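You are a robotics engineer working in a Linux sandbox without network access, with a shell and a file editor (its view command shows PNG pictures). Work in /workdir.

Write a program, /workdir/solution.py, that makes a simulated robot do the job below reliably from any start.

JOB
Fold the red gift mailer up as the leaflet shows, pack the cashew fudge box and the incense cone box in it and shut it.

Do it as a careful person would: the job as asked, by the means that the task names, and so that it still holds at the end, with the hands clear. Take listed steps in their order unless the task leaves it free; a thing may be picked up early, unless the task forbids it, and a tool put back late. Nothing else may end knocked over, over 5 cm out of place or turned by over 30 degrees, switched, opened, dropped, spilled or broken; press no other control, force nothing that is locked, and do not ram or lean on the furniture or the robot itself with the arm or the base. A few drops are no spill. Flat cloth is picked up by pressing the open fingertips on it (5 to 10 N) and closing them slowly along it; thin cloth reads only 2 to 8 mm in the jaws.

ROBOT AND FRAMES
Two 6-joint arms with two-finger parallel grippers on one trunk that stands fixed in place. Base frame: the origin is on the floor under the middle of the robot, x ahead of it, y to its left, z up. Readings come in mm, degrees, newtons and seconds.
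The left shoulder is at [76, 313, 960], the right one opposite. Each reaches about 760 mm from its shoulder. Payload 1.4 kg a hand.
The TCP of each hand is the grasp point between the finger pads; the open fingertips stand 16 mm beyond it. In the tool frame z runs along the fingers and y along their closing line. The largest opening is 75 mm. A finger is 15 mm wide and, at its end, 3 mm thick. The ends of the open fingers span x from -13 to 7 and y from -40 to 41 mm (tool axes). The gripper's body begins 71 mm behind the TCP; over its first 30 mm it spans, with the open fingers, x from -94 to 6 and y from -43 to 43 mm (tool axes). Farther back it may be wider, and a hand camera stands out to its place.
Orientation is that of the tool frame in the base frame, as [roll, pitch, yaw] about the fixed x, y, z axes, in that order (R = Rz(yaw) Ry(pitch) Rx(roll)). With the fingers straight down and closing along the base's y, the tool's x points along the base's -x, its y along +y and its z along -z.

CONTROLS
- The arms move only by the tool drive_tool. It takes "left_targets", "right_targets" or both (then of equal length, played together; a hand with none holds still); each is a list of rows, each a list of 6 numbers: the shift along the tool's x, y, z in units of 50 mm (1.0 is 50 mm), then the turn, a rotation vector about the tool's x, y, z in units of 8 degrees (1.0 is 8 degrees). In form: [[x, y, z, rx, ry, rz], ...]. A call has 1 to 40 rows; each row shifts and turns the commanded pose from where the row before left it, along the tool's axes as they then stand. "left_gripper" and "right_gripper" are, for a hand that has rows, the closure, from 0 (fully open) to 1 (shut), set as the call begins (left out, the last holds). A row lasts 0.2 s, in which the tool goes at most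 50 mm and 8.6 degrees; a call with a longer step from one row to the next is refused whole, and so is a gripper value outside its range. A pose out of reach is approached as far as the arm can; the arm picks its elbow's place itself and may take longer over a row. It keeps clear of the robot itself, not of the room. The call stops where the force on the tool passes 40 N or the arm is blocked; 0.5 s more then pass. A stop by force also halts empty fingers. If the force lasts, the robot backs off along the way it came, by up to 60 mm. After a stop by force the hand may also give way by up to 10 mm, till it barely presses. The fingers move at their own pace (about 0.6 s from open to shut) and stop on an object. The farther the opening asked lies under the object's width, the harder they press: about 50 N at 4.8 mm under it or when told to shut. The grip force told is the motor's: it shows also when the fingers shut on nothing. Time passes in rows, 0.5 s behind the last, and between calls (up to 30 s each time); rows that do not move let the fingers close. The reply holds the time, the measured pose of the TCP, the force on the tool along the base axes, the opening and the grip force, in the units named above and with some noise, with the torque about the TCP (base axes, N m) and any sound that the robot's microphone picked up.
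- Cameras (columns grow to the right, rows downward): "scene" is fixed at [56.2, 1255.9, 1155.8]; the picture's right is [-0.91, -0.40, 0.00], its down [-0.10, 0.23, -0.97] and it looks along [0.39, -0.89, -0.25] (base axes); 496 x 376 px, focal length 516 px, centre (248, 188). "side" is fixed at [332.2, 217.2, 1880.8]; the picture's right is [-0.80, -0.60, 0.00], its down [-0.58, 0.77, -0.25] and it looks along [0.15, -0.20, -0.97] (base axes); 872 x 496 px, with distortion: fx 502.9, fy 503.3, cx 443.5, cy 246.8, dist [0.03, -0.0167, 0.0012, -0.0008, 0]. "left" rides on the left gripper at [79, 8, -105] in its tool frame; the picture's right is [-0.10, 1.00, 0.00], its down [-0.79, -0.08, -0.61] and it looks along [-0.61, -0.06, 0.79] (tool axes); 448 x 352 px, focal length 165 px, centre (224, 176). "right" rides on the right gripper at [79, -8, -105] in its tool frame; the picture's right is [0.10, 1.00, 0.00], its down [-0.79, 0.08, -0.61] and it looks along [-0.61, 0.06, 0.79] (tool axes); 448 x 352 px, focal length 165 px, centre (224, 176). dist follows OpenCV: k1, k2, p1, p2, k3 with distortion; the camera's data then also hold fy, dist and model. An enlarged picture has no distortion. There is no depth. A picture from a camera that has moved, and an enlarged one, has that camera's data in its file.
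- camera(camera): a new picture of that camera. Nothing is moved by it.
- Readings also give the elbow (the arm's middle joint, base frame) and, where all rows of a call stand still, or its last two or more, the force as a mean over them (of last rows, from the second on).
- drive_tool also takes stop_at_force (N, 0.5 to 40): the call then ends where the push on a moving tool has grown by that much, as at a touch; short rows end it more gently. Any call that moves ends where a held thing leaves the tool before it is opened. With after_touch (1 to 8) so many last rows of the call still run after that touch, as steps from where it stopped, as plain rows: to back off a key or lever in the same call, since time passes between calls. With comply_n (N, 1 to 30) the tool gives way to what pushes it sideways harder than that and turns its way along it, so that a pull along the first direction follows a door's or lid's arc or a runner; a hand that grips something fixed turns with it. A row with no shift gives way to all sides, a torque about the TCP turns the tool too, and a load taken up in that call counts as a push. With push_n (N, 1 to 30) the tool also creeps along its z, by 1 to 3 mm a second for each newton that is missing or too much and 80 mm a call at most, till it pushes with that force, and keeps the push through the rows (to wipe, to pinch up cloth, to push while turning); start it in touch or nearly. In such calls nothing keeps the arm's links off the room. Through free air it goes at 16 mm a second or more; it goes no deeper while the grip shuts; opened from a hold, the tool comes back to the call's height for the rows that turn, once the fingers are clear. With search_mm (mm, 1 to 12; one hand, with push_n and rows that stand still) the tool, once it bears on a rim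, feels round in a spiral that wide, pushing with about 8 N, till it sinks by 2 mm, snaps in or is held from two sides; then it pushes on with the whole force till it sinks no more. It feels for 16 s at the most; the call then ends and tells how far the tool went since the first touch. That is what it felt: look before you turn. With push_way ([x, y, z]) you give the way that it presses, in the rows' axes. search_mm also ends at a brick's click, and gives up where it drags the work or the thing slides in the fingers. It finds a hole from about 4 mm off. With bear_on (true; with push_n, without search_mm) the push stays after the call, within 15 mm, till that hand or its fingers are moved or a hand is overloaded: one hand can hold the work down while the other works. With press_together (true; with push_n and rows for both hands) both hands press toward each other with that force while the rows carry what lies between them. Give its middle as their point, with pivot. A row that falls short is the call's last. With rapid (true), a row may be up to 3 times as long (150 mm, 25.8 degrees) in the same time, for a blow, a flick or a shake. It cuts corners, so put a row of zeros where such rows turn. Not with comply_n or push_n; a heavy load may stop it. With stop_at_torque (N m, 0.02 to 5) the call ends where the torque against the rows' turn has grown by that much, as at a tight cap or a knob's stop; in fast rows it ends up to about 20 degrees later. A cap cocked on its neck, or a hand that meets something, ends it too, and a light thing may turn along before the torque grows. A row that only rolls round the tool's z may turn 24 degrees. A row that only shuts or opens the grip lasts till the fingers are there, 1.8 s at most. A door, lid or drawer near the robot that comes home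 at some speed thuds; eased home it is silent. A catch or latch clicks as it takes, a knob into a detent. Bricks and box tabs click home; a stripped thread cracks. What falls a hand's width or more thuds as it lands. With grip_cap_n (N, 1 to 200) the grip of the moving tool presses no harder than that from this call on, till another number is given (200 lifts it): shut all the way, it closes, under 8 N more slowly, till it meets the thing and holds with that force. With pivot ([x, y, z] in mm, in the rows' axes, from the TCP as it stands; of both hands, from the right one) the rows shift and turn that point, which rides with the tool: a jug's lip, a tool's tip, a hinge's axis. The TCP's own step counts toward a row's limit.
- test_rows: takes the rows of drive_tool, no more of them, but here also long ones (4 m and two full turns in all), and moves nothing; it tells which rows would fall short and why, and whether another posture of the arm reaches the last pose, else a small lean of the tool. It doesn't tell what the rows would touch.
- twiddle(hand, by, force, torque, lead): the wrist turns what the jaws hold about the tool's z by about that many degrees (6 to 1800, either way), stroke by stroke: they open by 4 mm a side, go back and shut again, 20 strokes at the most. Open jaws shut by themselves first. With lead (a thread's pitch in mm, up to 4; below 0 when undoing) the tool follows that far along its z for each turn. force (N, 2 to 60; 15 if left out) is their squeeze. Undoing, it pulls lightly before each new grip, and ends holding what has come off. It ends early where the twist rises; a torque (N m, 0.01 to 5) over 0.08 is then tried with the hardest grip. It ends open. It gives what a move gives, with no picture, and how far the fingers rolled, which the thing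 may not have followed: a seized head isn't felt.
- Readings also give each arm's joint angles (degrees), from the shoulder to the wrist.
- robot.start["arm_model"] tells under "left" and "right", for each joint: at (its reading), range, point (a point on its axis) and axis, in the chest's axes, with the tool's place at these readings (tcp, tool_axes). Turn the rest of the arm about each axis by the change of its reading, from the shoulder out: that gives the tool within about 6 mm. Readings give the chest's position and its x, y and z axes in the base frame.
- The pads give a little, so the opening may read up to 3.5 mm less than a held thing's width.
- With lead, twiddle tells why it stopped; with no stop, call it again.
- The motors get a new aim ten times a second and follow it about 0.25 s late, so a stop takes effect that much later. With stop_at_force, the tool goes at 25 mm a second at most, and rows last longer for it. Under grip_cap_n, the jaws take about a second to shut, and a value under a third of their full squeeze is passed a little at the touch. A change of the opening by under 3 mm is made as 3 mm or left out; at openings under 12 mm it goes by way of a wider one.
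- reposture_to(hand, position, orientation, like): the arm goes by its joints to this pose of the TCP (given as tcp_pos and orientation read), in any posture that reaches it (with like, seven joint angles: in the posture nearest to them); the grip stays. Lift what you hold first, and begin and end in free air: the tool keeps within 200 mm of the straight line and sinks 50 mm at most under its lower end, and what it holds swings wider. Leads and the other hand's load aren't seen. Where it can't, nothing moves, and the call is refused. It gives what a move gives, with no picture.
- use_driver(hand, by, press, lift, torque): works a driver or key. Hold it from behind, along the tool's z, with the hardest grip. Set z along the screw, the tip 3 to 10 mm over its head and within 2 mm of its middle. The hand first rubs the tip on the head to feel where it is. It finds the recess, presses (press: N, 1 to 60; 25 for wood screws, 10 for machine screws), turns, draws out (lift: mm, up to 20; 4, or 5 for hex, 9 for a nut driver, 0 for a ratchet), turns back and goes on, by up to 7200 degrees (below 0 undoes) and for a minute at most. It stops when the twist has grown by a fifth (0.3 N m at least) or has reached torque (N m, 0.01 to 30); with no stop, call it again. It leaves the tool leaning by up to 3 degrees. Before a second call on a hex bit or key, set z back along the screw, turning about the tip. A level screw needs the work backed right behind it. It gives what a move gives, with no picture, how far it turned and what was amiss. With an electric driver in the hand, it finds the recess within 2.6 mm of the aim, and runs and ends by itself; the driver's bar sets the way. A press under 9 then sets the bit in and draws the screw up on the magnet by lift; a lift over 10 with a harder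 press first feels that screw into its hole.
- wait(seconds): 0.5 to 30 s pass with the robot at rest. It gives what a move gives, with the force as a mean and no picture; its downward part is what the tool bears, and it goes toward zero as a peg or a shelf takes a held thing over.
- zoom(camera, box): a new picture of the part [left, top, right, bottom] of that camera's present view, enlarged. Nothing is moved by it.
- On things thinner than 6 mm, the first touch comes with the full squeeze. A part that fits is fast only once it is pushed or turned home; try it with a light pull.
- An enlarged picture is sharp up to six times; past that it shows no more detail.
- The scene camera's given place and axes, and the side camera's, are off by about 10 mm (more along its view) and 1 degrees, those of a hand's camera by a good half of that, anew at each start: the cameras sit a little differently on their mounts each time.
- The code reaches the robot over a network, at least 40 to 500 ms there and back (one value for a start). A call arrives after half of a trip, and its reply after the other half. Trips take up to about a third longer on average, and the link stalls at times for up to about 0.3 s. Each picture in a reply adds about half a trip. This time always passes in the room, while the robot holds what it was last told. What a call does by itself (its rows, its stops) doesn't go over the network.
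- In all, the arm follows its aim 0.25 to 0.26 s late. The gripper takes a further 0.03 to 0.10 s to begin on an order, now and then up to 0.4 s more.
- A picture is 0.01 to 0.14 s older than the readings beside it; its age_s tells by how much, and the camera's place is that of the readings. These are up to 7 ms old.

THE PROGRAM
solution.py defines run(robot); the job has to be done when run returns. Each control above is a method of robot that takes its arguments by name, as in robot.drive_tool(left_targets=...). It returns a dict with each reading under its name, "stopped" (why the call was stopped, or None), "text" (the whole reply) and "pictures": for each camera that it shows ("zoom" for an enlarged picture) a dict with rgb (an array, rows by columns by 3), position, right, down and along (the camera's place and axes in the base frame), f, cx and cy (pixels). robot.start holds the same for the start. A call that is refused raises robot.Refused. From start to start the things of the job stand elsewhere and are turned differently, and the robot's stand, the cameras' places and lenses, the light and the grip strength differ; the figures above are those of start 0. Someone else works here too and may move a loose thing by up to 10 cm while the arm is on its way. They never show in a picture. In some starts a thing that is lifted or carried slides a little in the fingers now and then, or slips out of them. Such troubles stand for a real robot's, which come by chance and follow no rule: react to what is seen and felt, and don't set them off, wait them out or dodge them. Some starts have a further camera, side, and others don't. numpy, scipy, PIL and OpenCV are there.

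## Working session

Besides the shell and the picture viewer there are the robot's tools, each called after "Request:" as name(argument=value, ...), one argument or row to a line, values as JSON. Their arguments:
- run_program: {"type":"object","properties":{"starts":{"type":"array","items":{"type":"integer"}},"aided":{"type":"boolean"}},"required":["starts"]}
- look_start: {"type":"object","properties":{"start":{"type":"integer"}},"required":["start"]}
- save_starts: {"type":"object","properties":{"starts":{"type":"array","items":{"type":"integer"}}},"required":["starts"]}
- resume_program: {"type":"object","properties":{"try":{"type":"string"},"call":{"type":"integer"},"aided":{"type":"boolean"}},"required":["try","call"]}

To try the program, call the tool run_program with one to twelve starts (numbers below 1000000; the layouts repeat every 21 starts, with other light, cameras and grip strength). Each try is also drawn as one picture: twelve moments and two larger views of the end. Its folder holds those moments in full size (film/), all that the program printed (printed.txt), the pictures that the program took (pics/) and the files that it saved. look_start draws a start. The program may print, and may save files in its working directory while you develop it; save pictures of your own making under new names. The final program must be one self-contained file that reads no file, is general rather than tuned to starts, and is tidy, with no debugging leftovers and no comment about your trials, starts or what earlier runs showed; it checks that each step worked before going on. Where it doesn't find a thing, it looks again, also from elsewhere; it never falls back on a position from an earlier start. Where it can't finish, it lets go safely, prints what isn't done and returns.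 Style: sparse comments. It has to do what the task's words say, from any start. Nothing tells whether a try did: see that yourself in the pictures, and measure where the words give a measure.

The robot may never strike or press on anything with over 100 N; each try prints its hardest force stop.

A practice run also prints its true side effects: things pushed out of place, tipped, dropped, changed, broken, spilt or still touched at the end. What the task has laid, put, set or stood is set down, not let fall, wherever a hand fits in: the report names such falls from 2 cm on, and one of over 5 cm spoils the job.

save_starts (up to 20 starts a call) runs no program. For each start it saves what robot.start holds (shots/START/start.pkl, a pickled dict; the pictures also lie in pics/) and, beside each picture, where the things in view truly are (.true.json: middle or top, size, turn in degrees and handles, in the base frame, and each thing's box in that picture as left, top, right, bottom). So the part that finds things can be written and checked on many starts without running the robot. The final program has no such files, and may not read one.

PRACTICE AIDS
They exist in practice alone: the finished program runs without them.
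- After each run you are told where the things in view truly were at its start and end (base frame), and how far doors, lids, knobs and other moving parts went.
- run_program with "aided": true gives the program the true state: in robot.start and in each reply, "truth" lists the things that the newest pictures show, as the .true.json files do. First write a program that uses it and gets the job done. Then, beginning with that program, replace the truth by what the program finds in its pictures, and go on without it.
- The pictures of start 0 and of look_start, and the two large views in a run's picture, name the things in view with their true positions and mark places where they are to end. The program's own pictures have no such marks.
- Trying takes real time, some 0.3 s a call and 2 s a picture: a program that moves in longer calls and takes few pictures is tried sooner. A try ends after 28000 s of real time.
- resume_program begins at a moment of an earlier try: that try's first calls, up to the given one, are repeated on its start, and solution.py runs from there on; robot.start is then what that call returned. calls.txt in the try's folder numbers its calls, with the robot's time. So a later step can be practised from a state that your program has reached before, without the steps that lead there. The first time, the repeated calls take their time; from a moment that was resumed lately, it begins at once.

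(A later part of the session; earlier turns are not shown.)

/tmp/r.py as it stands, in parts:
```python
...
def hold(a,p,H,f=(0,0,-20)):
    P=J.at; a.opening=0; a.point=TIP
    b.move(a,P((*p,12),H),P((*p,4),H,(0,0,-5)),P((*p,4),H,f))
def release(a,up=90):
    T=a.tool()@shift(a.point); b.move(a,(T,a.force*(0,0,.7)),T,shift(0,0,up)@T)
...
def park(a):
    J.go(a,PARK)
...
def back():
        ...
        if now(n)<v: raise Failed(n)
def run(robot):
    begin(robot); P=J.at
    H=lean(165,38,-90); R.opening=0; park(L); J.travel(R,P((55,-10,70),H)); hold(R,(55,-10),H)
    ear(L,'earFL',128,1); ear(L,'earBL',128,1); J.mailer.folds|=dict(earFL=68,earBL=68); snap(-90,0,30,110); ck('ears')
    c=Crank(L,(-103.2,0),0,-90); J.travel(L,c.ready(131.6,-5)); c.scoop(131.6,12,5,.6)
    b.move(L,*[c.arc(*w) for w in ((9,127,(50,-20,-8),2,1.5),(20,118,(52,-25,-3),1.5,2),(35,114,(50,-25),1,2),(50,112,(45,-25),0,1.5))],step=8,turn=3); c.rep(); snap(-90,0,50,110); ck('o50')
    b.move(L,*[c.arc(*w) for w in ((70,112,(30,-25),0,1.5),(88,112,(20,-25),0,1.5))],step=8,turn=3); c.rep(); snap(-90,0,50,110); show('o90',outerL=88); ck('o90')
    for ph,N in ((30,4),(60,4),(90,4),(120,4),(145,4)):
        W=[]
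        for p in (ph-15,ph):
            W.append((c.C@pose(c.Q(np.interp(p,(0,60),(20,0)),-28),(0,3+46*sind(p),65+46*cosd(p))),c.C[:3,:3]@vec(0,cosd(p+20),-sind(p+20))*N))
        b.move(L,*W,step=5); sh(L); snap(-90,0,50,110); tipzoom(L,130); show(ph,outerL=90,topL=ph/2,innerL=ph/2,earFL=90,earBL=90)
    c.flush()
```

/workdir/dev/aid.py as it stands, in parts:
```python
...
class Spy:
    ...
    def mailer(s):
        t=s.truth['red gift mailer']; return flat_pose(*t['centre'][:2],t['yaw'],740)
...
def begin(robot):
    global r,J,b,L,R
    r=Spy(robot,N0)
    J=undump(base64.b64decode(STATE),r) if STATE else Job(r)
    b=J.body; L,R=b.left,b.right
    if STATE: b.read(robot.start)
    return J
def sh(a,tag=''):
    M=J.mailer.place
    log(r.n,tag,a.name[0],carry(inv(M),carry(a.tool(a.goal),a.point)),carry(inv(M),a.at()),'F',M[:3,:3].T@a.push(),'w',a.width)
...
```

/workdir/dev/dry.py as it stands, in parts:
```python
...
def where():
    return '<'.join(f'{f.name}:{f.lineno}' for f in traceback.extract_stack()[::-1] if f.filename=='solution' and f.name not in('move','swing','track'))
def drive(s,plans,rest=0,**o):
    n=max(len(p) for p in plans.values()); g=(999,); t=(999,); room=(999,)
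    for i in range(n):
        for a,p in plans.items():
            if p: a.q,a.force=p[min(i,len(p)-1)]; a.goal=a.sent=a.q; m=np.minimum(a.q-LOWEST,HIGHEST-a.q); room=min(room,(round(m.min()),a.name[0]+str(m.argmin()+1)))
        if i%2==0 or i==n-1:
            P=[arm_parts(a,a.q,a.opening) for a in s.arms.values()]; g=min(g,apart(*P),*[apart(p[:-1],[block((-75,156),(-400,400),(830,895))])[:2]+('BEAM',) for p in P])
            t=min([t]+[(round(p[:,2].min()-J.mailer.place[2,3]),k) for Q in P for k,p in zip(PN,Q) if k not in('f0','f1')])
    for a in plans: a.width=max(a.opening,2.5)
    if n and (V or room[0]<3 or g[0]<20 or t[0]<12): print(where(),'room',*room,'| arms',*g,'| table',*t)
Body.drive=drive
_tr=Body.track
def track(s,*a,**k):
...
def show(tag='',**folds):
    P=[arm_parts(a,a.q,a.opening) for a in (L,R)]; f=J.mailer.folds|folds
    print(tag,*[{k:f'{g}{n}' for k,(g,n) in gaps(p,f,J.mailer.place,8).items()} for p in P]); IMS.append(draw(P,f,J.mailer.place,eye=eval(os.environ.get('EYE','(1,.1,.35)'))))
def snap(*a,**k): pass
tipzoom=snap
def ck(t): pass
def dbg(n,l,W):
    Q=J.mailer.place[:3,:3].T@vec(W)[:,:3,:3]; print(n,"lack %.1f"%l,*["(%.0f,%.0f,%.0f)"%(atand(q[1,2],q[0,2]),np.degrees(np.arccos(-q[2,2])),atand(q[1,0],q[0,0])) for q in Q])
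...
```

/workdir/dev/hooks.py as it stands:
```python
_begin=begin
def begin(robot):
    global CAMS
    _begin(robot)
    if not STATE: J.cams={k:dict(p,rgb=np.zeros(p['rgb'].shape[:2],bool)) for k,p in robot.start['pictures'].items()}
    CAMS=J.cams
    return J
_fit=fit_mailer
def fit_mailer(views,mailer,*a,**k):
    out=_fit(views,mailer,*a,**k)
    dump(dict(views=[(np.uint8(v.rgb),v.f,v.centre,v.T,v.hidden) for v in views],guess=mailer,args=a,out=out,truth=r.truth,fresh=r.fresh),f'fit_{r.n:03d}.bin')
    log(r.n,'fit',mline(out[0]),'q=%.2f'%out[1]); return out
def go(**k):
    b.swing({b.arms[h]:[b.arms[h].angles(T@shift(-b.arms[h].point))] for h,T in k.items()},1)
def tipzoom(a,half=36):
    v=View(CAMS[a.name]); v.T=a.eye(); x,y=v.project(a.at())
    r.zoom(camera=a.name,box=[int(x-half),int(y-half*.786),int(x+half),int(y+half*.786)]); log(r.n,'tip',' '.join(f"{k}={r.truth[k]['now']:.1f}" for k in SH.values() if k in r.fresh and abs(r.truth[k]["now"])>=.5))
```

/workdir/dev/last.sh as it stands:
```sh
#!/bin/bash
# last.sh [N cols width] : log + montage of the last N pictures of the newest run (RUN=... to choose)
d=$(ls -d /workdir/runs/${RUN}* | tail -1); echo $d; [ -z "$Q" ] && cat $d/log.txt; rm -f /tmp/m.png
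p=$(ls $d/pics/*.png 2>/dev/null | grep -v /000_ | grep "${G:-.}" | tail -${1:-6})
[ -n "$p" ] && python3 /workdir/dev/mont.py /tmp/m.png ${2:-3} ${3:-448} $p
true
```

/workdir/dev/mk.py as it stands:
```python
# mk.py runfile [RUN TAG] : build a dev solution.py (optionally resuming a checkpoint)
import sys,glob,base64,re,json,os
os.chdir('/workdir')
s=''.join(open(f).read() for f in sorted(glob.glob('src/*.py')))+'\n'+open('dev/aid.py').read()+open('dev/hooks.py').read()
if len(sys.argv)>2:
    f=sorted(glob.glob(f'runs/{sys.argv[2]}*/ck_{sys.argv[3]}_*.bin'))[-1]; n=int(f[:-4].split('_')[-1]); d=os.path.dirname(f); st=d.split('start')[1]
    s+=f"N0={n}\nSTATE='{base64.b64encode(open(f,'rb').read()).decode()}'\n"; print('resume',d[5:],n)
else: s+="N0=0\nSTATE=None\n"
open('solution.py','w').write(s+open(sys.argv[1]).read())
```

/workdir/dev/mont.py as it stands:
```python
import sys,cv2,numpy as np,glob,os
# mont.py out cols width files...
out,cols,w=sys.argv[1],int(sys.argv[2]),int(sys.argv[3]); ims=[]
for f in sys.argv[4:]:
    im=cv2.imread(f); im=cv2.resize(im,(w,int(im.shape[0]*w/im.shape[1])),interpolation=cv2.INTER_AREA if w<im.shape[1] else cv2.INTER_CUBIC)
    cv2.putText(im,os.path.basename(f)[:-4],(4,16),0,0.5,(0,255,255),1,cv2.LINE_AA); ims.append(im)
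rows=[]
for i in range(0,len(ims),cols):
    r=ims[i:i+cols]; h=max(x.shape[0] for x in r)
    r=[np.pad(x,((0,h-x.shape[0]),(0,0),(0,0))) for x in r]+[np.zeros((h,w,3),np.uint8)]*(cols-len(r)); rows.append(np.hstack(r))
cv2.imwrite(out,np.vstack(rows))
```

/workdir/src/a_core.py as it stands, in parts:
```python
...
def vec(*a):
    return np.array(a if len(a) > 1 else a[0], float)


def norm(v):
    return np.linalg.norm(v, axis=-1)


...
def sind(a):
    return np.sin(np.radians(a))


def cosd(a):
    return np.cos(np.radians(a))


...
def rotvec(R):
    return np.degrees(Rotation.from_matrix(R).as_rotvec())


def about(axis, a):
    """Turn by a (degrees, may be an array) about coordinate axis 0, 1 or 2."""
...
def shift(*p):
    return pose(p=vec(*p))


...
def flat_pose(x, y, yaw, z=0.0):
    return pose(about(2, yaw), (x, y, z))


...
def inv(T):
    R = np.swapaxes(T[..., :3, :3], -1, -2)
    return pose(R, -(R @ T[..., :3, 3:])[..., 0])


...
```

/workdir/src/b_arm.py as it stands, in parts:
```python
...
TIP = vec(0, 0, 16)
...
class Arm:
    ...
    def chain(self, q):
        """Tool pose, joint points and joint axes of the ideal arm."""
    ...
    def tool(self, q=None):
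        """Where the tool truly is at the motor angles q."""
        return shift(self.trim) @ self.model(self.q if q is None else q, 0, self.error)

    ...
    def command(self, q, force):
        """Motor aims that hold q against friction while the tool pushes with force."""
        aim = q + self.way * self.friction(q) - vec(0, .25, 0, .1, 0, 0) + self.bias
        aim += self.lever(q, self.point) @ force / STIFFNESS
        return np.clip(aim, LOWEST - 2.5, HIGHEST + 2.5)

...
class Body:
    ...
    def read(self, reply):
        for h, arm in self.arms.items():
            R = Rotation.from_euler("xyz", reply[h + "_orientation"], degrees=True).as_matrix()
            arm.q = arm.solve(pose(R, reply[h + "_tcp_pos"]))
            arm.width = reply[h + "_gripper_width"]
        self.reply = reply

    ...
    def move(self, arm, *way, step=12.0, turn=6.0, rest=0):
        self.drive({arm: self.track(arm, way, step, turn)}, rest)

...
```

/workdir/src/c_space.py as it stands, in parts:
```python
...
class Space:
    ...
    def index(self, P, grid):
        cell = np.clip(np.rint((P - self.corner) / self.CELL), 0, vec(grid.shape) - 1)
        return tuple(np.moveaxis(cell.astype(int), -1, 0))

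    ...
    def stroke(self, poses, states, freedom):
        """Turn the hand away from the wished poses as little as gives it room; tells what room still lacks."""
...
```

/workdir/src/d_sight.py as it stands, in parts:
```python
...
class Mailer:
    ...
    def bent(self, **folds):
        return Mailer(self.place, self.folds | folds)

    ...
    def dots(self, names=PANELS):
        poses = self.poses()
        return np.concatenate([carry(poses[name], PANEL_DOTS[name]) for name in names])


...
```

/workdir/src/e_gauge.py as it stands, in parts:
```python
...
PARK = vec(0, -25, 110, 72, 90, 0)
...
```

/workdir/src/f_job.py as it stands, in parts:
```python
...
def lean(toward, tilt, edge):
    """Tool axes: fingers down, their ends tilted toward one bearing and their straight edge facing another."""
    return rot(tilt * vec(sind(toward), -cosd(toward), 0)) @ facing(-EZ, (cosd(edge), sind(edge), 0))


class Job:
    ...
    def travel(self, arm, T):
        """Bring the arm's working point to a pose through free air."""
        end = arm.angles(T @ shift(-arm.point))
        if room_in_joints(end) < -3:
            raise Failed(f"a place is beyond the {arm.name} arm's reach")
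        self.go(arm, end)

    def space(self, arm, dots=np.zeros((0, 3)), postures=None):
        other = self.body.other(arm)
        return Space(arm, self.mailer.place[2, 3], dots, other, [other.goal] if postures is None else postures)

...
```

```bash
cd /workdir && cat >> dev/y1.py <<'E'
def best(A,T,free=30,m=None,postures=None):
    W,lack=J.space(A,postures=postures).stroke([T],[(m or J.mailer).dots()],free); dbg('best',lack,W); return J.mailer.place[:3,:3].T@W[0][:3,:3]
E
python3 - <<'E'
s=open('/tmp/r.py').read(); s=open('/workdir/dev/y1.py').read()+s[s.index('def run(robot)'):]
s=s.replace("H=lean(165,38,-90); R.opening=0; park(L);","R.opening=0; R.point=TIP; park(L); H=best(R,P((55,-10,4),lean(160,40,-90)));")
open('/tmp/r.py','w').write(s)
E
python3 dev/mk.py /tmp/r.py 043 P2 && python3 dev/dry.py | cut -c1-160
```

```text
resume 043_start28 135
best lack -1.5 (159,46,-97)
earFL lack 3.3 (30,56,-89) (19,60,-93) (26,63,-78) (25,57,-81) (24,52,-78) (21,47,-79) (15,43,-83) (6,42,-87) (0,42,-90)
earFL {} {'table': '0f0', 'base': '-1f0'}
ear:1102<run:1119 room 24 l5 | arms 41 cam BEAM | table 8 cam
top {'earFL': '-1f0'} {'table': '0f0', 'base': '-1f0'}
earBL lack 1.0 (14,59,-83) (10,58,-85) (10,58,-85) (11,48,-85) (20,44,-82) (26,45,-78) (34,47,-73) (38,52,-69) (39,52,-69)
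earBL {} {'table': '0f0', 'base': '-1f0'}
top {'earBL': '2f0'} {'table': '0f0', 'base': '-1f0'}
o90 {'innerL': '-2f0'} {'table': '0f0', 'base': '-1f0'}
30 {'innerL': '-3f0'} {'table': '0f0', 'base': '-1f0'}
60 {'innerL': '-3f0'} {'table': '0f0', 'base': '-1f0'}
90 {'innerL': '-2f0'} {'table': '0f0', 'base': '-1f0'}
120 {'innerL': '-3f0'} {'table': '0f0', 'base': '-1f0'}
145 {'innerL': '-4f0', 'topL': '4f2', 'earFL': '6f2'} {'table': '0f0', 'base': '-1f0'}
dry ok
```

Request:
resume_program(
  try="043_start28",
  call=135,
  aided=true,
)

```text
start 28: the program crashed; ended at 399 s after 40 calls; force stops 1, the hardest at 43 N; side effects: gift box is still touched; gift box left inner is still touched; picture: runs/044_start28/film.png
truly, at the start (base frame, mm): red gift mailer middle [498.0, 224.0, 741.0], turned -60.0 degrees; cashew fudge box middle [391.0, -28.0, 753.0], turned 169.0 degrees; red gift mailer inside top [502.0, 226.0, 743.0], turned -60.0 degrees; incense cone box middle [376.0, -120.0, 752.0], turned 174.0 degrees; red gift mailer left front ear middle [355.0, 288.0, 741.0], turned to -0.0 degrees (shut 90.0, open 0.0); red gift mailer front wall middle [418.0, 177.0, 741.0], turned to 0.0 degrees (shut 90.0, open 0.0); red gift mailer left outer wall middle [431.0, 341.0, 741.0], turned to 0.0 degrees (shut 90.0, open 0.0); red gift mailer left wall top middle [413.0, 371.0, 741.0], turned to 0.0 degrees (shut 90.0, open 0.0); red gift mailer left inner wall middle [396.0, 400.0, 741.0], turned to 0.0 degrees (shut 90.0, open 0.0); red gift mailer left back ear middle [514.0, 380.0, 741.0], turned to 0.0 degrees (shut 90.0, open 0.0); red gift mailer right front ear middle [483.0, 67.0, 741.0], turned to -0.0 degrees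 (shut 90.0, open 0.0); red gift mailer back wall middle [579.0, 270.0, 741.0], turned to -0.0 degrees (shut 90.0, open 0.0); red gift mailer right outer wall middle [566.0, 107.0, 741.0], turned to 0.0 degrees (shut 90.0, open 0.0); red gift mailer right wall top middle [583.0, 77.0, 741.0], turned to 0.0 degrees (shut 90.0, open 0.0); gold gift tray middle [384.0, -72.0, 746.0], turned 171.0 degrees; red gift mailer left lid wing middle [601.0, 416.0, 741.0], turned to 0.0 degrees (shut 90.0, open 0.0)
truly, at the end (base frame, mm): red gift mailer middle [414.0, 280.0, 741.0], turned -75.0 degrees; cashew fudge box middle [391.0, -28.0, 753.0], turned 169.0 degrees; red gift mailer inside top [418.0, 281.0, 743.0], turned -75.0 degrees; incense cone box middle [376.0, -120.0, 752.0], turned 174.0 degrees; red gift mailer left inner wall middle [399.0, 338.0, 805.0], turned to 72.2 degrees (shut 90.0, open 0.0); red gift mailer right outer wall middle [448.0, 149.0, 742.0], turned to 0.4 degrees (shut 90.0, open 0.0); red gift mailer left wall top middle [391.0, 369.0, 807.0], turned to 18.5 degrees (shut 90.0, open 0.0); red gift mailer front wall middle [341.0, 261.0, 770.0], turned to 63.6 degrees (shut 90.0, open 0.0); red gift mailer right front ear middle [374.0, 138.0, 768.0], turned to -0.8 degrees (shut 90.0, open 0.0); red gift mailer left front ear middle [341.0, 354.0, 780.0], turned to 110.2 degrees (shut 90.0, open 0.0); red gift mailer left outer wall middle [389.0, 375.0, 773.0], turned to 98.9 degrees (shut 90.0, open 0.0); red gift mailer back wall middle [488.0, 299.0, 769.0], turned to 61.8 degrees (shut 90.0, open 0.0); red gift mailer right wall top middle [457.0, 116.0, 742.0], turned to -0.0 degrees (shut 90.0, open 0.0); red gift mailer left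 back ear middle [442.0, 381.0, 780.0], turned to 109.1 degrees (shut 90.0, open 0.0); red gift mailer right back ear middle [520.0, 176.0, 768.0], turned to -1.2 degrees (shut 90.0, open 0.0); red gift mailer lid middle [530.0, 310.0, 850.0], turned to -0.4 degrees (shut 90.0, open 0.0)
truly, parts that move: red gift mailer left front ear turns from 90 (shut) to 0 (open) degrees: -0 at the start, -4.9 to 137.8 on the way, 110.2 at the end; red gift mailer front wall turns from 90 (shut) to 0 (open) degrees: 0 at the start, 0 to 137.6 on the way, 63.6 at the end; red gift mailer left outer wall turns from 90 (shut) to 0 (open) degrees: 0 at the start, 0 to 99.4 on the way, 98.9 at the end; red gift mailer left wall top turns from 90 (shut) to 0 (open) degrees: 0 at the start, 0 to 37.7 on the way, 18.5 at the end; red gift mailer left inner wall turns from 90 (shut) to 0 (open) degrees: 0 at the start, 0 to 74.1 on the way, 72.2 at the end; red gift mailer left back ear turns from 90 (shut) to 0 (open) degrees: 0 at the start, -2 to 132 on the way, 109.1 at the end; red gift mailer right front ear turns from 90 (shut) to 0 (open) degrees: -0 at the start, -4.9 to -0 on the way, -0.8 at the end; red gift mailer back wall turns from 90 (shut) to 0 (open) degrees: -0 at the start, -0 to 135.8 on the way, 61.8 at the end
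Traceback (most recent call last):
  File "solution.py", line 1127, in run
    b.move(L,*W,step=5); sh(L); snap(-90,0,50,110); tipzoom(L,130); show(ph,outerL=90,topL=ph/2,innerL=ph/2,earFL=90,earBL=90)
    ~~~~~~^^^^^^^^^^^^^
  File "solution.py", line 328, in move
    self.drive({arm: self.track(arm, way, step, turn)}, rest)
    ~~~~~~~~~~^^^^^^^^^^^^^^^^^^^^^^^^^^^^^^^^^^^^^^^^^^^^^^^
  File "solution.py", line 308, in drive
    raise Failed("an arm was stopped: " + str(self.reply["stopped"] or "out of reach"))
<run_path>.Failed: an arm was stopped: stopped in row 5 (left hand): the force on the tool passed its limit at 43 N (the readings are from after the stop); the commanded pose is now the measured one
```

```bash
cd /workdir && G=zoom dev/last.sh 16 4 330
```

```text
/workdir/runs/044_start28
earFL lack 3.2755530069666845
140 arc 131.0/46.7 x-3 (-0.1,1.2)
141 tip F=67.8 B=64.6 earFL=137.8 earFR=-0.9 earBL=-1.3 earBR=-1.3 outerR=0.5
earBL lack 1.0222089821312945
145 arc 127.9/50.1 x1 (0.3,1.2)
146 tip F=67.7 B=60.3 earFL=69.6 earFR=-0.9 earBL=132.0 earBR=-1.3 outerR=0.5
149 snap F=68 B=60 earFL=70 earFR=-1 earBL=66 earBR=-1 outerR=0
== ck ears 149 46s
158 tip F=67.7 B=60.1 earFL=69.6 earFR=-0.8 earBL=66.5 earBR=-1.2 outerL=7.0 topL=5.5 innerL=5.0
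158 -0.6/131.2(5,0.1) 6.2/131.3(5,0.6) 6.7/131.8(5,-3.8) 6.2/131.4(5,1.2) 5.8/132.2(5,2.3) 7.5/124.3(3,1.7)
160 snap F=68 B=60 earFL=70 earFR=-1 earBL=66 earBR=-1 outerL=50 topL=7 innerL=6
== ck o50 160 76s
162 snap F=67 B=60 earFL=89 earFR=-1 earBL=89 earBR=-1 outerL=89 topL=6 innerL=5
== ck o90 162 81s
163  l [-77.2  -0.  106.3] [-70.2  -1.4 106.4] F [ 1.2 -0.  -2.9] w 75.1
164 snap F=67 B=60 earFL=111 earFR=-1 earBL=107 earBR=-1 outerL=98 topL=17 innerL=14
165 tip F=66.5 B=60.1 earFL=110.6 earFR=-0.8 earBL=107.2 earBR=-1.2 outerL=98.4 topL=17.4 innerL=13.3
166  l [-60.4  -0.   89.5] [-56.2  -2.   90. ] F [-0.3  1.2 -6.2] w 74.7
167 snap F=66 B=60 earFL=114 earFR=-1 earBL=111 earBR=-1 outerL=99 topL=38 innerL=20
168 tip F=65.6 B=60.1 earFL=114.4 earFR=-0.8 earBL=110.9 earBR=-1.2 outerL=98.6 topL=37.7 innerL=20.0
169  l [-54.2  -0.   66.5] [-56.6  -1.8  74.5] F [ -2.1   4.4 -12.9] w 74.7
170 snap F=66 B=60 earFL=111 earFR=-1 earBL=108 earBR=-1 outerL=98 topL=23 innerL=61
171 tip F=65.6 B=60.0 earFL=110.8 earFR=-0.8 earBL=108.0 earBR=-1.2 outerL=98.4 topL=23.2 innerL=60.9
172  l [-60.4  -0.   43.5] [-58.8  -3.   66.9] F [ -6.5  13.5 -28.1] w 74.4
173 snap F=64 B=61 earFL=111 earFR=-1 earBL=109 earBR=-1 outerL=99 topL=15 innerL=74
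174 tip F=64.3 B=61.2 earFL=111.4 earFR=-0.8 earBL=108.9 earBR=-1.2 outerL=99.4 topL=15.4 innerL=74.1
  !! 175 ['stops so far: 1, the hardest at 43 N', 'stopped in row 5 (left hand): the force on the tool passed its limit at 43 N (the readings are from after the stop); the commanded pose is now the measured one']
```

View /tmp/m.png

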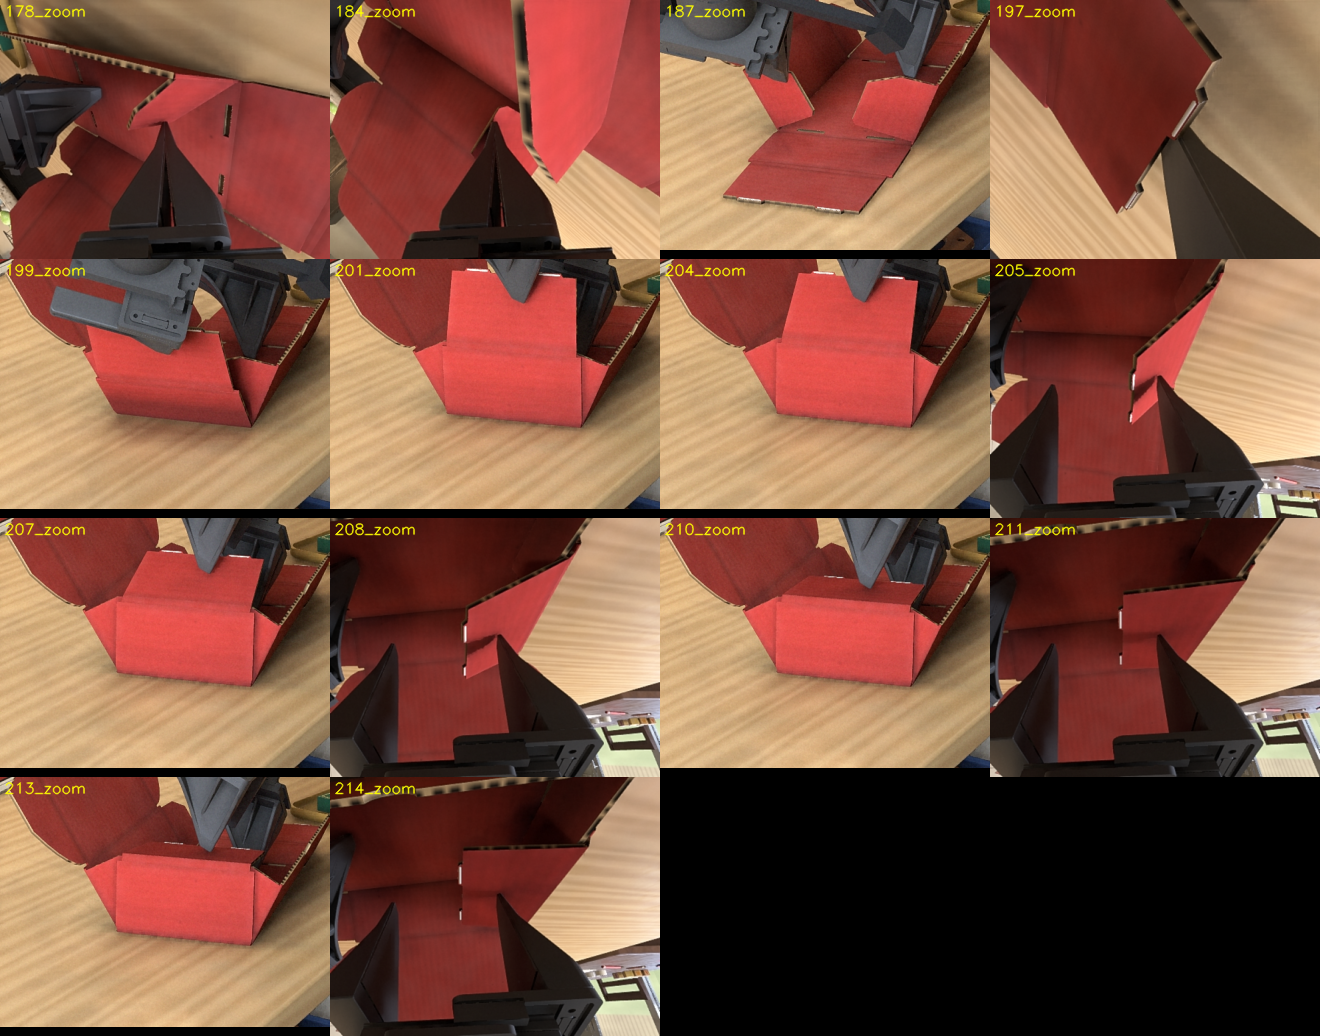

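```bash
cd /workdir
cat >> dev/y1.py <<'E'
def jaw(A,o,*way,**k):
    A.opening=o; A.point=vec(A.point[0],np.sign(A.point[1])*o/2,16); b.move(A,*way,**k)
E
cat dev/y1.py > /tmp/r.py; cat >> /tmp/r.py <<'E'
def run(robot):
    begin(robot); P=J.at; J.mailer.folds|=dict(F=67,B=60,outerL=90,topL=30,innerL=50,earFL=90,earBL=90)
    W=lambda s,v,z,Q,f:P((-103.2+s,v,z),Q,f)
    b.move(L,W(26,-8,106,lean(90,28,-90),(2.5,0,-3)),W(45,-18,90,lean(90,25,-90),(1,0,-4)),W(50,-28,78,lean(90,15,-90),(0,0,-4)),step=5); sh(L); snap(-90,0,50,110); ck('p80')
    b.move(L,W(47,-28,78,lean(90,0,-135),(0,0,-4)),W(47,-28,78,lean(90,0,-180),(0,0,-4)),W(47,-28,75,lean(90,25,-180),(0,0,-4)),step=5); sh(L); snap(-90,0,50,110); show('yaw')
    for o in (62,50,40): jaw(L,o,W(47,-26,73,lean(90,28,-180),(0,(75-o)/14,-4)))
    sh(L); snap(-90,0,50,110); show('Fup',F=90)
    release(R,80); R.opening=0
    an=(52,65,78,92); pts=[(175,52)]+[(115,a) for a in an]
    T=[P((u,61.5+135*cosd(a)+5,135*sind(a)),lean(170,60,-10)) for u,a in pts]
    T,lack=J.space(R).stroke(T,[J.mailer.bent(B=max(a,60)).dots() for u,a in pts],45); dbg('B',lack,T)
    J.travel(R,T[0]); b.move(R,*T[1:-1],(T[-1],J.mailer.place[:3,:3]@(0,-1,0))); sh(R); snap(-90,0,50,110); show('Bup',F=90,B=90); ck('up')
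    for ph,t,v,o in ((105,26,-24,43),(120,22,-22,44),(140,16,-20,44)):
        jaw(L,o,W(8+42*sind(ph),v,66+42*cosd(ph),lean(90,t,-180),(4*cosd(ph-15),2,-4.5)),step=4); sh(L); snap(-90,0,50,110); show(ph,F=90,B=90,topL=70,innerL=ph-70)
    tipzoom(R,170); ck('p140')
E
python3 dev/mk.py /tmp/r.py 044 o90 && python3 dev/dry.py | cut -c1-200
```

```text
resume 044_start28 162
yaw {'innerL': '-2f0'} {'table': '-5f0', 'base': '-2f0'}
Fup {'F': '-2f0', 'innerL': '-2f0'} {'table': '-5f0', 'base': '-2f0'}
B lack 10.4 (143,71,15) (143,71,15) (139,67,4) (139,67,4) (143,71,15)
Bup {'F': '-2f0', 'innerL': '-2f0'} {'wingR': '-3f0'}
105 {'F': '1f0', 'innerL': '-2f0'} {'wingR': '-3f0'}
120 {'F': '0f0', 'innerL': '-3f0'} {'wingR': '-3f0'}
140 {'F': '0f0', 'innerL': '-3f0'} {'wingR': '-3f0'}
dry ok
```

Request:
resume_program(
  try="044_start28",
  call=162,
  aided=true,
)

```text
start 28: the program ran to its end; ended at 420 s after 19 calls; force stops 0; side effects: gift box right dust is still touched; gift box left inner is still touched; picture: runs/045_start28/film.png
truly, at the start (base frame, mm): red gift mailer middle [498.0, 224.0, 741.0], turned -60.0 degrees; cashew fudge box middle [391.0, -28.0, 753.0], turned 169.0 degrees; red gift mailer inside top [502.0, 226.0, 743.0], turned -60.0 degrees; incense cone box middle [376.0, -120.0, 752.0], turned 174.0 degrees; red gift mailer left front ear middle [355.0, 288.0, 741.0], turned to -0.0 degrees (shut 90.0, open 0.0); red gift mailer front wall middle [418.0, 177.0, 741.0], turned to 0.0 degrees (shut 90.0, open 0.0); red gift mailer left outer wall middle [431.0, 341.0, 741.0], turned to 0.0 degrees (shut 90.0, open 0.0); red gift mailer left wall top middle [413.0, 371.0, 741.0], turned to 0.0 degrees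 (shut 90.0, open 0.0); red gift mailer left inner wall middle [396.0, 400.0, 741.0], turned to 0.0 degrees (shut 90.0, open 0.0); red gift mailer left back ear middle [514.0, 380.0, 741.0], turned to 0.0 degrees (shut 90.0, open 0.0); red gift mailer right front ear middle [483.0, 67.0, 741.0], turned to -0.0 degrees (shut 90.0, open 0.0); red gift mailer back wall middle [579.0, 270.0, 741.0], turned to -0.0 degrees (shut 90.0, open 0.0); red gift mailer right outer wall middle [566.0, 107.0, 741.0], turned to 0.0 degrees (shut 90.0, open 0.0); red gift mailer right wall top middle [583.0, 77.0, 741.0], turned to 0.0 degrees (shut 90.0, open 0.0); gold gift tray middle [384.0, -72.0, 746.0], turned 171.0 degrees; red gift mailer left lid wing middle [601.0, 416.0, 741.0], turned to 0.0 degrees (shut 90.0, open 0.0)
truly, at the end (base frame, mm): red gift mailer middle [410.0, 313.0, 741.0], turned -76.0 degrees; cashew fudge box middle [391.0, -28.0, 753.0], turned 169.0 degrees; red gift mailer inside top [414.0, 314.0, 743.0], turned -76.0 degrees; incense cone box middle [376.0, -120.0, 752.0], turned 174.0 degrees; red gift mailer right lid wing middle [492.0, 215.0, 865.0], turned to 5.0 degrees (shut 90.0, open 0.0); red gift mailer front wall middle [344.0, 297.0, 772.0], turned to 77.6 degrees (shut 90.0, open 0.0); red gift mailer left front ear middle [346.0, 399.0, 777.0], turned to 92.8 degrees (shut 90.0, open 0.0); red gift mailer left inner wall middle [392.0, 385.0, 790.0], turned to 82.3 degrees (shut 90.0, open 0.0); red gift mailer left outer wall middle [385.0, 414.0, 773.0], turned to 90.1 degrees (shut 90.0, open 0.0); red gift mailer left wall top middle [386.0, 411.0, 807.0], turned to 45.2 degrees (shut 90.0, open 0.0); red gift mailer left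 back ear middle [419.0, 419.0, 771.0], turned to 89.6 degrees (shut 90.0, open 0.0); red gift mailer right back ear middle [501.0, 205.0, 772.0], turned to -1.2 degrees (shut 90.0, open 0.0); red gift mailer back wall middle [469.0, 328.0, 773.0], turned to 90.4 degrees (shut 90.0, open 0.0); red gift mailer right wall top middle [451.0, 148.0, 742.0], turned to 0.0 degrees (shut 90.0, open 0.0); red gift mailer right outer wall middle [442.0, 182.0, 742.0], turned to 0.0 degrees (shut 90.0, open 0.0); red gift mailer lid middle [466.0, 327.0, 864.0], turned to 2.4 degrees (shut 90.0, open 0.0)
truly, parts that move: red gift mailer left front ear turns from 90 (shut) to 0 (open) degrees: -0 at the start, -0.9 to 150.9 on the way, 92.8 at the end; red gift mailer front wall turns from 90 (shut) to 0 (open) degrees: 0 at the start, 0 to 80 on the way, 77.6 at the end; red gift mailer left outer wall turns from 90 (shut) to 0 (open) degrees: 0 at the start, 0 to 100.5 on the way, 90.1 at the end; red gift mailer left wall top turns from 90 (shut) to 0 (open) degrees: 0 at the start, 0 to 45.2 on the way, 45.2 at the end; red gift mailer left inner wall turns from 90 (shut) to 0 (open) degrees: 0 at the start, 0 to 82.3 on the way, 82.3 at the end; red gift mailer left back ear turns from 90 (shut) to 0 (open) degrees: 0 at the start, -1.3 to 132 on the way, 89.6 at the end; red gift mailer right front ear turns from 90 (shut) to 0 (open) degrees: -0 at the start, -0.9 to -0 on the way, -0.8 at the end; red gift mailer back wall turns from 90 (shut) to 0 (open) degrees: -0 at the start, -0 to 90.9 on the way, 90.4 at the end
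```

```bash
cd /workdir && G=zoom dev/last.sh 16 4 330
```

```text
/workdir/runs/045_start28
163  l [-53.2 -28.   78. ] [-58.7 -13.5  84.6] F [ 1.2 -1.3 -6.9] w 75.1
164 snap F=64 B=60 earFL=117 earFR=-1 earBL=114 earBR=-1 outerL=100 topL=36 innerL=22
== ck p80 164 6s
165  l [-56.2 -28.   75. ] [-56.6 -27.7  79. ] F [-0.4  3.1 -7.7] w 75.1
166 snap F=63 B=60 earFL=114 earFR=-1 earBL=113 earBR=-1 outerL=100 topL=35 innerL=31
169  l [-56.2 -26.   73. ] [-58.7 -33.6  69.4] F [-0.5  5.8 -7.4] w 42.5
170 snap F=80 B=60 earFL=151 earFR=-1 earBL=110 earBR=-1 outerL=98 topL=29 innerL=56
173  r [115.   61.8 134.9] [131.4  71.3 130.4] F [-1.3 -2.9  1.5] w 0.0
174 snap F=80 lid=4 wingR=15 earFL=92 earBL=90 earBR=-1 outerL=90 topL=37 innerL=54
== ck up 174 38s
175  l [-54.6 -24.   55.1] [-57.2 -26.1  54.3] F [ 0.5  1.6 -3.6] w 43.7
176 snap F=79 B=91 lid=3 wingR=9 earFL=92 earBL=90 earBR=-1 outerL=90 topL=43 innerL=66
177  l [-58.8 -22.   45. ] [-63.2 -23.7  43.6] F [-0.2  1.5 -3.7] w 43.7
178 snap F=79 B=91 lid=3 wingR=7 earFL=93 earBL=90 earBR=-1 outerL=90 topL=45 innerL=73
179  l [-68.2 -20.   33.8] [-74.9 -21.4  34.5] F [-1.4  2.5 -6.4] w 43.7
180 snap F=78 B=90 lid=2 wingR=5 earFL=93 earBL=90 earBR=-1 outerL=90 topL=45 innerL=82
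181 tip F=77.6 B=90.4 lid=2.4 wingR=5.0 earFL=92.8 earBL=89.6 earBR=-1.2 outerL=90.1 topL=45.2 innerL=82.3
== ck p140 181 48s
```

View /tmp/m.png

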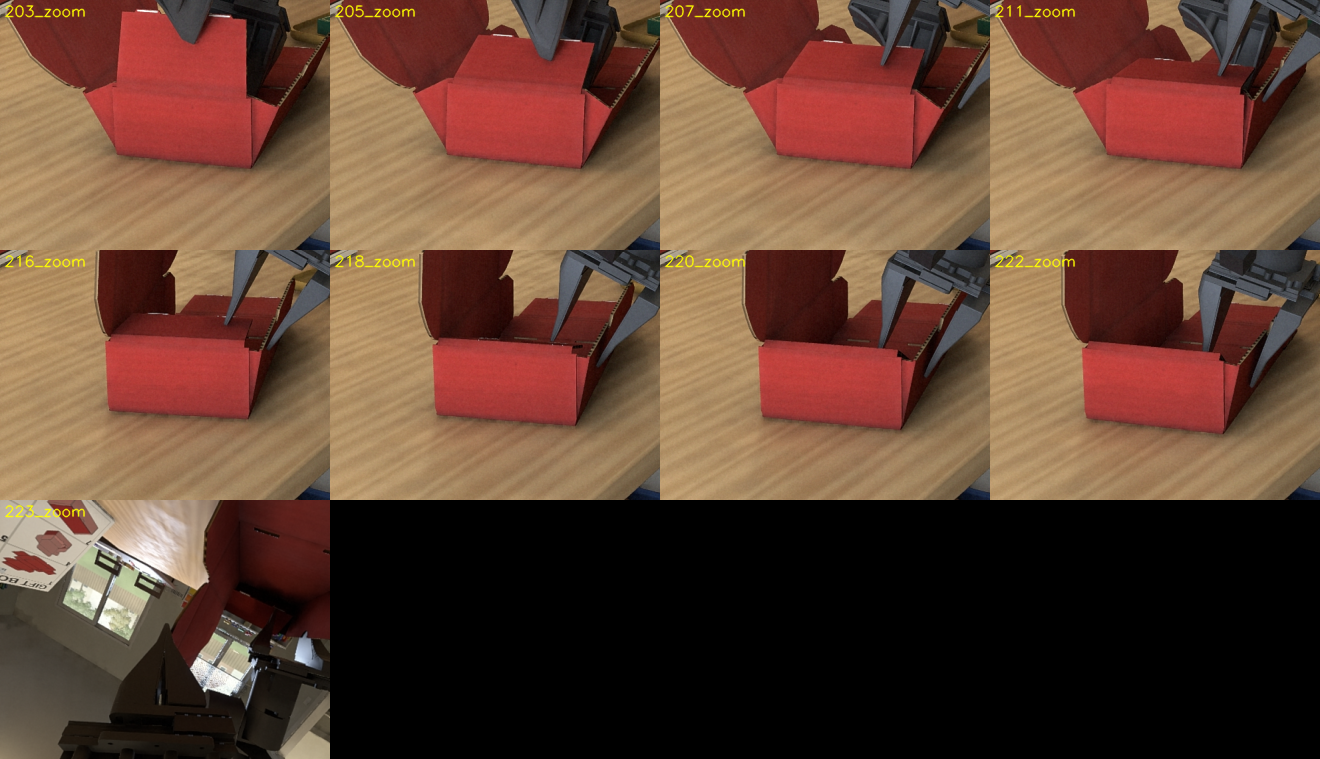

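```bash
cd /workdir && cat dev/y1.py > /tmp/r.py; cat >> /tmp/r.py <<'E'
def run(robot):
    begin(robot); P=J.at; J.mailer.folds|=dict(F=78,B=88,outerL=90,topL=45,innerL=82,earFL=90,earBL=90)
    J.mailer.place=flat_pose(412.5,314.3,-75.8,740.3); sh(L)
    W=lambda s,v,z,Q,f:P((-103.2+s,v,z),Q,f)
    T=R.tool()@shift(TIP); b.move(R,shift(30,0,0)@T,shift(20,-60,0)@T); snap(-90,0,50,110)
    H=best(R,P((88,-10,4),lean(160,45,-90))); J.travel(R,P((88,-10,70),H)); hold(R,(88,-10),H,(3,0,-22)); sh(R)
    for s,z,t,f in ((42,26,14,4),(30,20,12,5),(18,17,10,6),(9,17,10,7),(8,17,10,11),(8,17,10,15)):
        R.force=J.mailer.place[:3,:3]@(f*.8,0,-24); b.drive({R:[]})
        jaw(L,62,W(s,-10,z,lean(90,t,-180)@about(1,6),(-f,0,-3)),step=4); sh(L); tipzoom(L,130); show(s,F=90,B=90,topL=90,innerL=90-np.degrees(np.arcsin((s-8)/48)))
    ck('in'); snap(-90,0,50,110); jaw(L,62,W(30,-10,22,lean(90,10,-180)@about(1,6),(0,0,0)),step=4); tipzoom(L,130); tipzoom(R,130)
E
sed -i 's/^    W=lambda s,v,z,Q,f:P((-103.2+s,v,z),Q,f)/&; L.point[0]=7/' /tmp/r.py
python3 dev/mk.py /tmp/r.py 045 p140 && python3 dev/dry.py | cut -c1-200
```

```text
resume 045_start28 181
best lack -1.6 (149,49,-107)
42 {'F': '6f0', 'innerL': '-3f0'} {'table': '0f0', 'base': '-1f0', 'outerR': '6f0'}
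30 {'table': '5f0', 'base': '6f0', 'F': '6f0', 'innerL': '0f0'} {'table': '0f0', 'base': '-1f0', 'outerR': '6f0'}
18 {'table': '4f0', 'base': '7f0', 'F': '7f0', 'innerL': '0f0'} {'table': '0f0', 'base': '-1f0', 'outerR': '6f0'}
9 {'table': '4f0', 'base': '7f0', 'F': '7plate', 'earFL': '4f0', 'outerL': '7f0', 'innerL': '0f0', 'topL': '5f1'} {'table': '0f0', 'base': '-1f0', 'outerR': '6f0'}
8 {'table': '4f0', 'base': '7f0', 'F': '7f0', 'earFL': '3f0', 'outerL': '6f0', 'innerL': '0f0', 'topL': '4f1'} {'table': '0f0', 'base': '-1f0', 'outerR': '6f0'}
8 {'table': '4f0', 'base': '7f0', 'F': '7f0', 'earFL': '3f0', 'outerL': '6f0', 'innerL': '0f0', 'topL': '4f1'} {'table': '0f0', 'base': '-1f0', 'outerR': '6f0'}
dry ok
```

Request:
resume_program(
  try="045_start28",
  call=181,
  aided=true,
)

```text
start 28: the program crashed; ended at 434 s after 5 calls; force stops 0; side effects: gift box is still touched; gift box left inner is still touched; picture: runs/046_start28/film.png
truly, at the start (base frame, mm): red gift mailer middle [498.0, 224.0, 741.0], turned -60.0 degrees; cashew fudge box middle [391.0, -28.0, 753.0], turned 169.0 degrees; red gift mailer inside top [502.0, 226.0, 743.0], turned -60.0 degrees; incense cone box middle [376.0, -120.0, 752.0], turned 174.0 degrees; red gift mailer left front ear middle [355.0, 288.0, 741.0], turned to -0.0 degrees (shut 90.0, open 0.0); red gift mailer front wall middle [418.0, 177.0, 741.0], turned to 0.0 degrees (shut 90.0, open 0.0); red gift mailer left outer wall middle [431.0, 341.0, 741.0], turned to 0.0 degrees (shut 90.0, open 0.0); red gift mailer left wall top middle [413.0, 371.0, 741.0], turned to 0.0 degrees (shut 90.0, open 0.0); red gift mailer left inner wall middle [396.0, 400.0, 741.0], turned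 to 0.0 degrees (shut 90.0, open 0.0); red gift mailer left back ear middle [514.0, 380.0, 741.0], turned to 0.0 degrees (shut 90.0, open 0.0); red gift mailer right front ear middle [483.0, 67.0, 741.0], turned to -0.0 degrees (shut 90.0, open 0.0); red gift mailer back wall middle [579.0, 270.0, 741.0], turned to -0.0 degrees (shut 90.0, open 0.0); red gift mailer right outer wall middle [566.0, 107.0, 741.0], turned to 0.0 degrees (shut 90.0, open 0.0); red gift mailer right wall top middle [583.0, 77.0, 741.0], turned to 0.0 degrees (shut 90.0, open 0.0); gold gift tray middle [384.0, -72.0, 746.0], turned 171.0 degrees; red gift mailer left lid wing middle [601.0, 416.0, 741.0], turned to 0.0 degrees (shut 90.0, open 0.0)
truly, at the end (base frame, mm): red gift mailer middle [410.0, 315.0, 741.0], turned -76.0 degrees; cashew fudge box middle [391.0, -28.0, 753.0], turned 169.0 degrees; red gift mailer inside top [413.0, 316.0, 743.0], turned -76.0 degrees; incense cone box middle [376.0, -120.0, 752.0], turned 174.0 degrees; red gift mailer right outer wall middle [442.0, 184.0, 742.0], turned to 0.0 degrees (shut 90.0, open 0.0); red gift mailer front wall middle [343.0, 298.0, 772.0], turned to 76.5 degrees (shut 90.0, open 0.0); red gift mailer left front ear middle [345.0, 401.0, 777.0], turned to 90.7 degrees (shut 90.0, open 0.0); red gift mailer right front ear middle [374.0, 174.0, 771.0], turned to -0.8 degrees (shut 90.0, open 0.0); red gift mailer left inner wall middle [391.0, 387.0, 791.0], turned to 83.4 degrees (shut 90.0, open 0.0); red gift mailer right wall top middle [451.0, 150.0, 742.0], turned to -0.0 degrees (shut 90.0, open 0.0); red gift mailer left outer wall middle [384.0, 415.0, 773.0], turned to 88.8 degrees (shut 90.0, open 0.0);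 red gift mailer left wall top middle [385.0, 414.0, 807.0], turned to 44.1 degrees (shut 90.0, open 0.0); red gift mailer right back ear middle [506.0, 208.0, 771.0], turned to -1.2 degrees (shut 90.0, open 0.0); red gift mailer right inner wall middle [459.0, 117.0, 742.0], turned to -0.0 degrees (shut 90.0, open 0.0); red gift mailer left back ear middle [424.0, 422.0, 776.0], turned to 89.3 degrees (shut 90.0, open 0.0); red gift mailer back wall middle [475.0, 331.0, 773.0], turned to 79.0 degrees (shut 90.0, open 0.0)
truly, parts that move: red gift mailer left front ear turns from 90 (shut) to 0 (open) degrees: -0 at the start, -0 to 150.9 on the way, 90.7 at the end; red gift mailer front wall turns from 90 (shut) to 0 (open) degrees: 0 at the start, 0 to 80 on the way, 76.5 at the end; red gift mailer left outer wall turns from 90 (shut) to 0 (open) degrees: 0 at the start, 0 to 100.5 on the way, 88.8 at the end; red gift mailer left wall top turns from 90 (shut) to 0 (open) degrees: 0 at the start, 0 to 45.2 on the way, 44.1 at the end; red gift mailer left inner wall turns from 90 (shut) to 0 (open) degrees: 0 at the start, 0 to 83.4 on the way, 83.4 at the end; red gift mailer left back ear turns from 90 (shut) to 0 (open) degrees: 0 at the start, 0 to 114 on the way, 89.3 at the end; red gift mailer right front ear turns from 90 (shut) to 0 (open) degrees: -0 at the start, -0.8 to -0 on the way, -0.8 at the end; red gift mailer back wall turns from 90 (shut) to 0 (open) degrees: -0 at the start, -0 to 90.9 on the way, 79 at the end
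Traceback (most recent call last):
  File "solution.py", line 1125, in run
    R.force=J.mailer.place[:3,:3]@(f*.8,0,-24); b.drive({R:[]})
                                                ~~~~~~~^^^^^^^^
  File "solution.py", line 308, in drive
    raise Failed("an arm was stopped: " + str(self.reply["stopped"] or "out of reach"))
<run_path>.Failed: an arm was stopped: stopped in row 1 (right hand): the arm was blocked; the commanded pose is now the measured one
```

```bash
cd /workdir && G=zoom dev/last.sh 12 4 330
```

```text
/workdir/runs/046_start28
181  l [-34.  -25.8  33.9] [-40.6 -27.2  34. ] F [-1.4  2.5 -6.2] w 43.7
183 snap F=77 B=81 lid=1 wingR=3 earFL=92 earBL=90 earBR=-1 outerL=90 topL=45 innerL=82
185  r [ 88. -10.   4.] [ 95.3 -17.2 -10.5] F [  2.3   0.3 -21.1] w 0.0
  !! 186 ['stops so far: 1', 'stopped in row 1 (right hand): the arm was blocked; the commanded pose is now the measured one']
```

View /tmp/m.png

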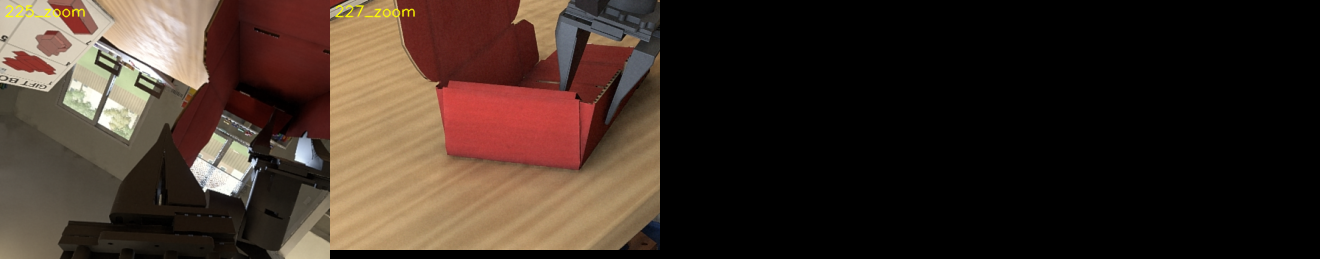

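```bash
cd /workdir && tail -3 runs/046_start28/calls.txt | cut -c1-400; python3 - <<'E'
s=open('/workdir/dev/dry.py').read()
s=s.replace("    for a in plans: a.width=max(a.opening,2.5)\n","    for a in plans:\n        a.width=max(a.opening,2.5); lag=a.command(a.q,a.force)-a.q; D=inv(a.chain(a.q)[0])@a.chain(a.q+lag)[0]\n        if abs(lag).max()>14: print(where(),'LAG',a.name,lag.round(),round(norm(D[:3,3])),round(norm(rotvec(D[:3,:3]))))\n")
open('/workdir/dev/dry.py','w').write(s)
E
python3 dev/dry.py | grep LAG | head -3
cp /tmp/r.py /tmp/r46.py; cat dev/y1.py > /tmp/r.py; cat >> /tmp/r.py <<'E'
def run(robot):
    begin(robot); P=J.at; back(); J.mailer.place=flat_pose(416,280,-75,740); R.goal=R.q=PARK;L.goal=L.q=PARK
    H=lean(159,46,-97); J.travel(R,P((55,-10,70),H)); hold(R,(55,-10),H)
E
python3 dev/mk.py /tmp/r.py 042 F1; python3 dev/dry.py | grep LAG
```

```text
184 429.4 s drive_tool
185 432.8 s drive_tool
186 434.0 s drive_tool
hold:1022<run:1123 LAG right [-1.  8.  7. 20.  9. -5.] 215 35
run:1125 LAG right [-1.  9.  8. 21. 10. -6.] 235 38
run:1125 LAG right [-1.  9.  8. 22. 10. -6.] 238 39
resume 042_start28 79
hold:1022<back:1065<run:1119 LAG right [ 1.  6.  3. 14. 12. -5.] 144 25
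hold:1022<run:1120 LAG right [ 0.  7.  4. 14. 10. -4.] 157 26
```

```bash
cd /workdir
sed -e 's/(3,0,-22)/(0,0,-17)/; s/(f\*.8,0,-24)/(max(f-7,0)*.7,0,-16)/' /tmp/r46.py > /tmp/r.py; python3 dev/mk.py /tmp/r.py 045 p140 && python3 dev/dry.py | grep LAG | tail -1
```

```text
resume 045_start28 181
run:1125 LAG right [-2.  5.  6. 16.  8. -5.] 170 28
```

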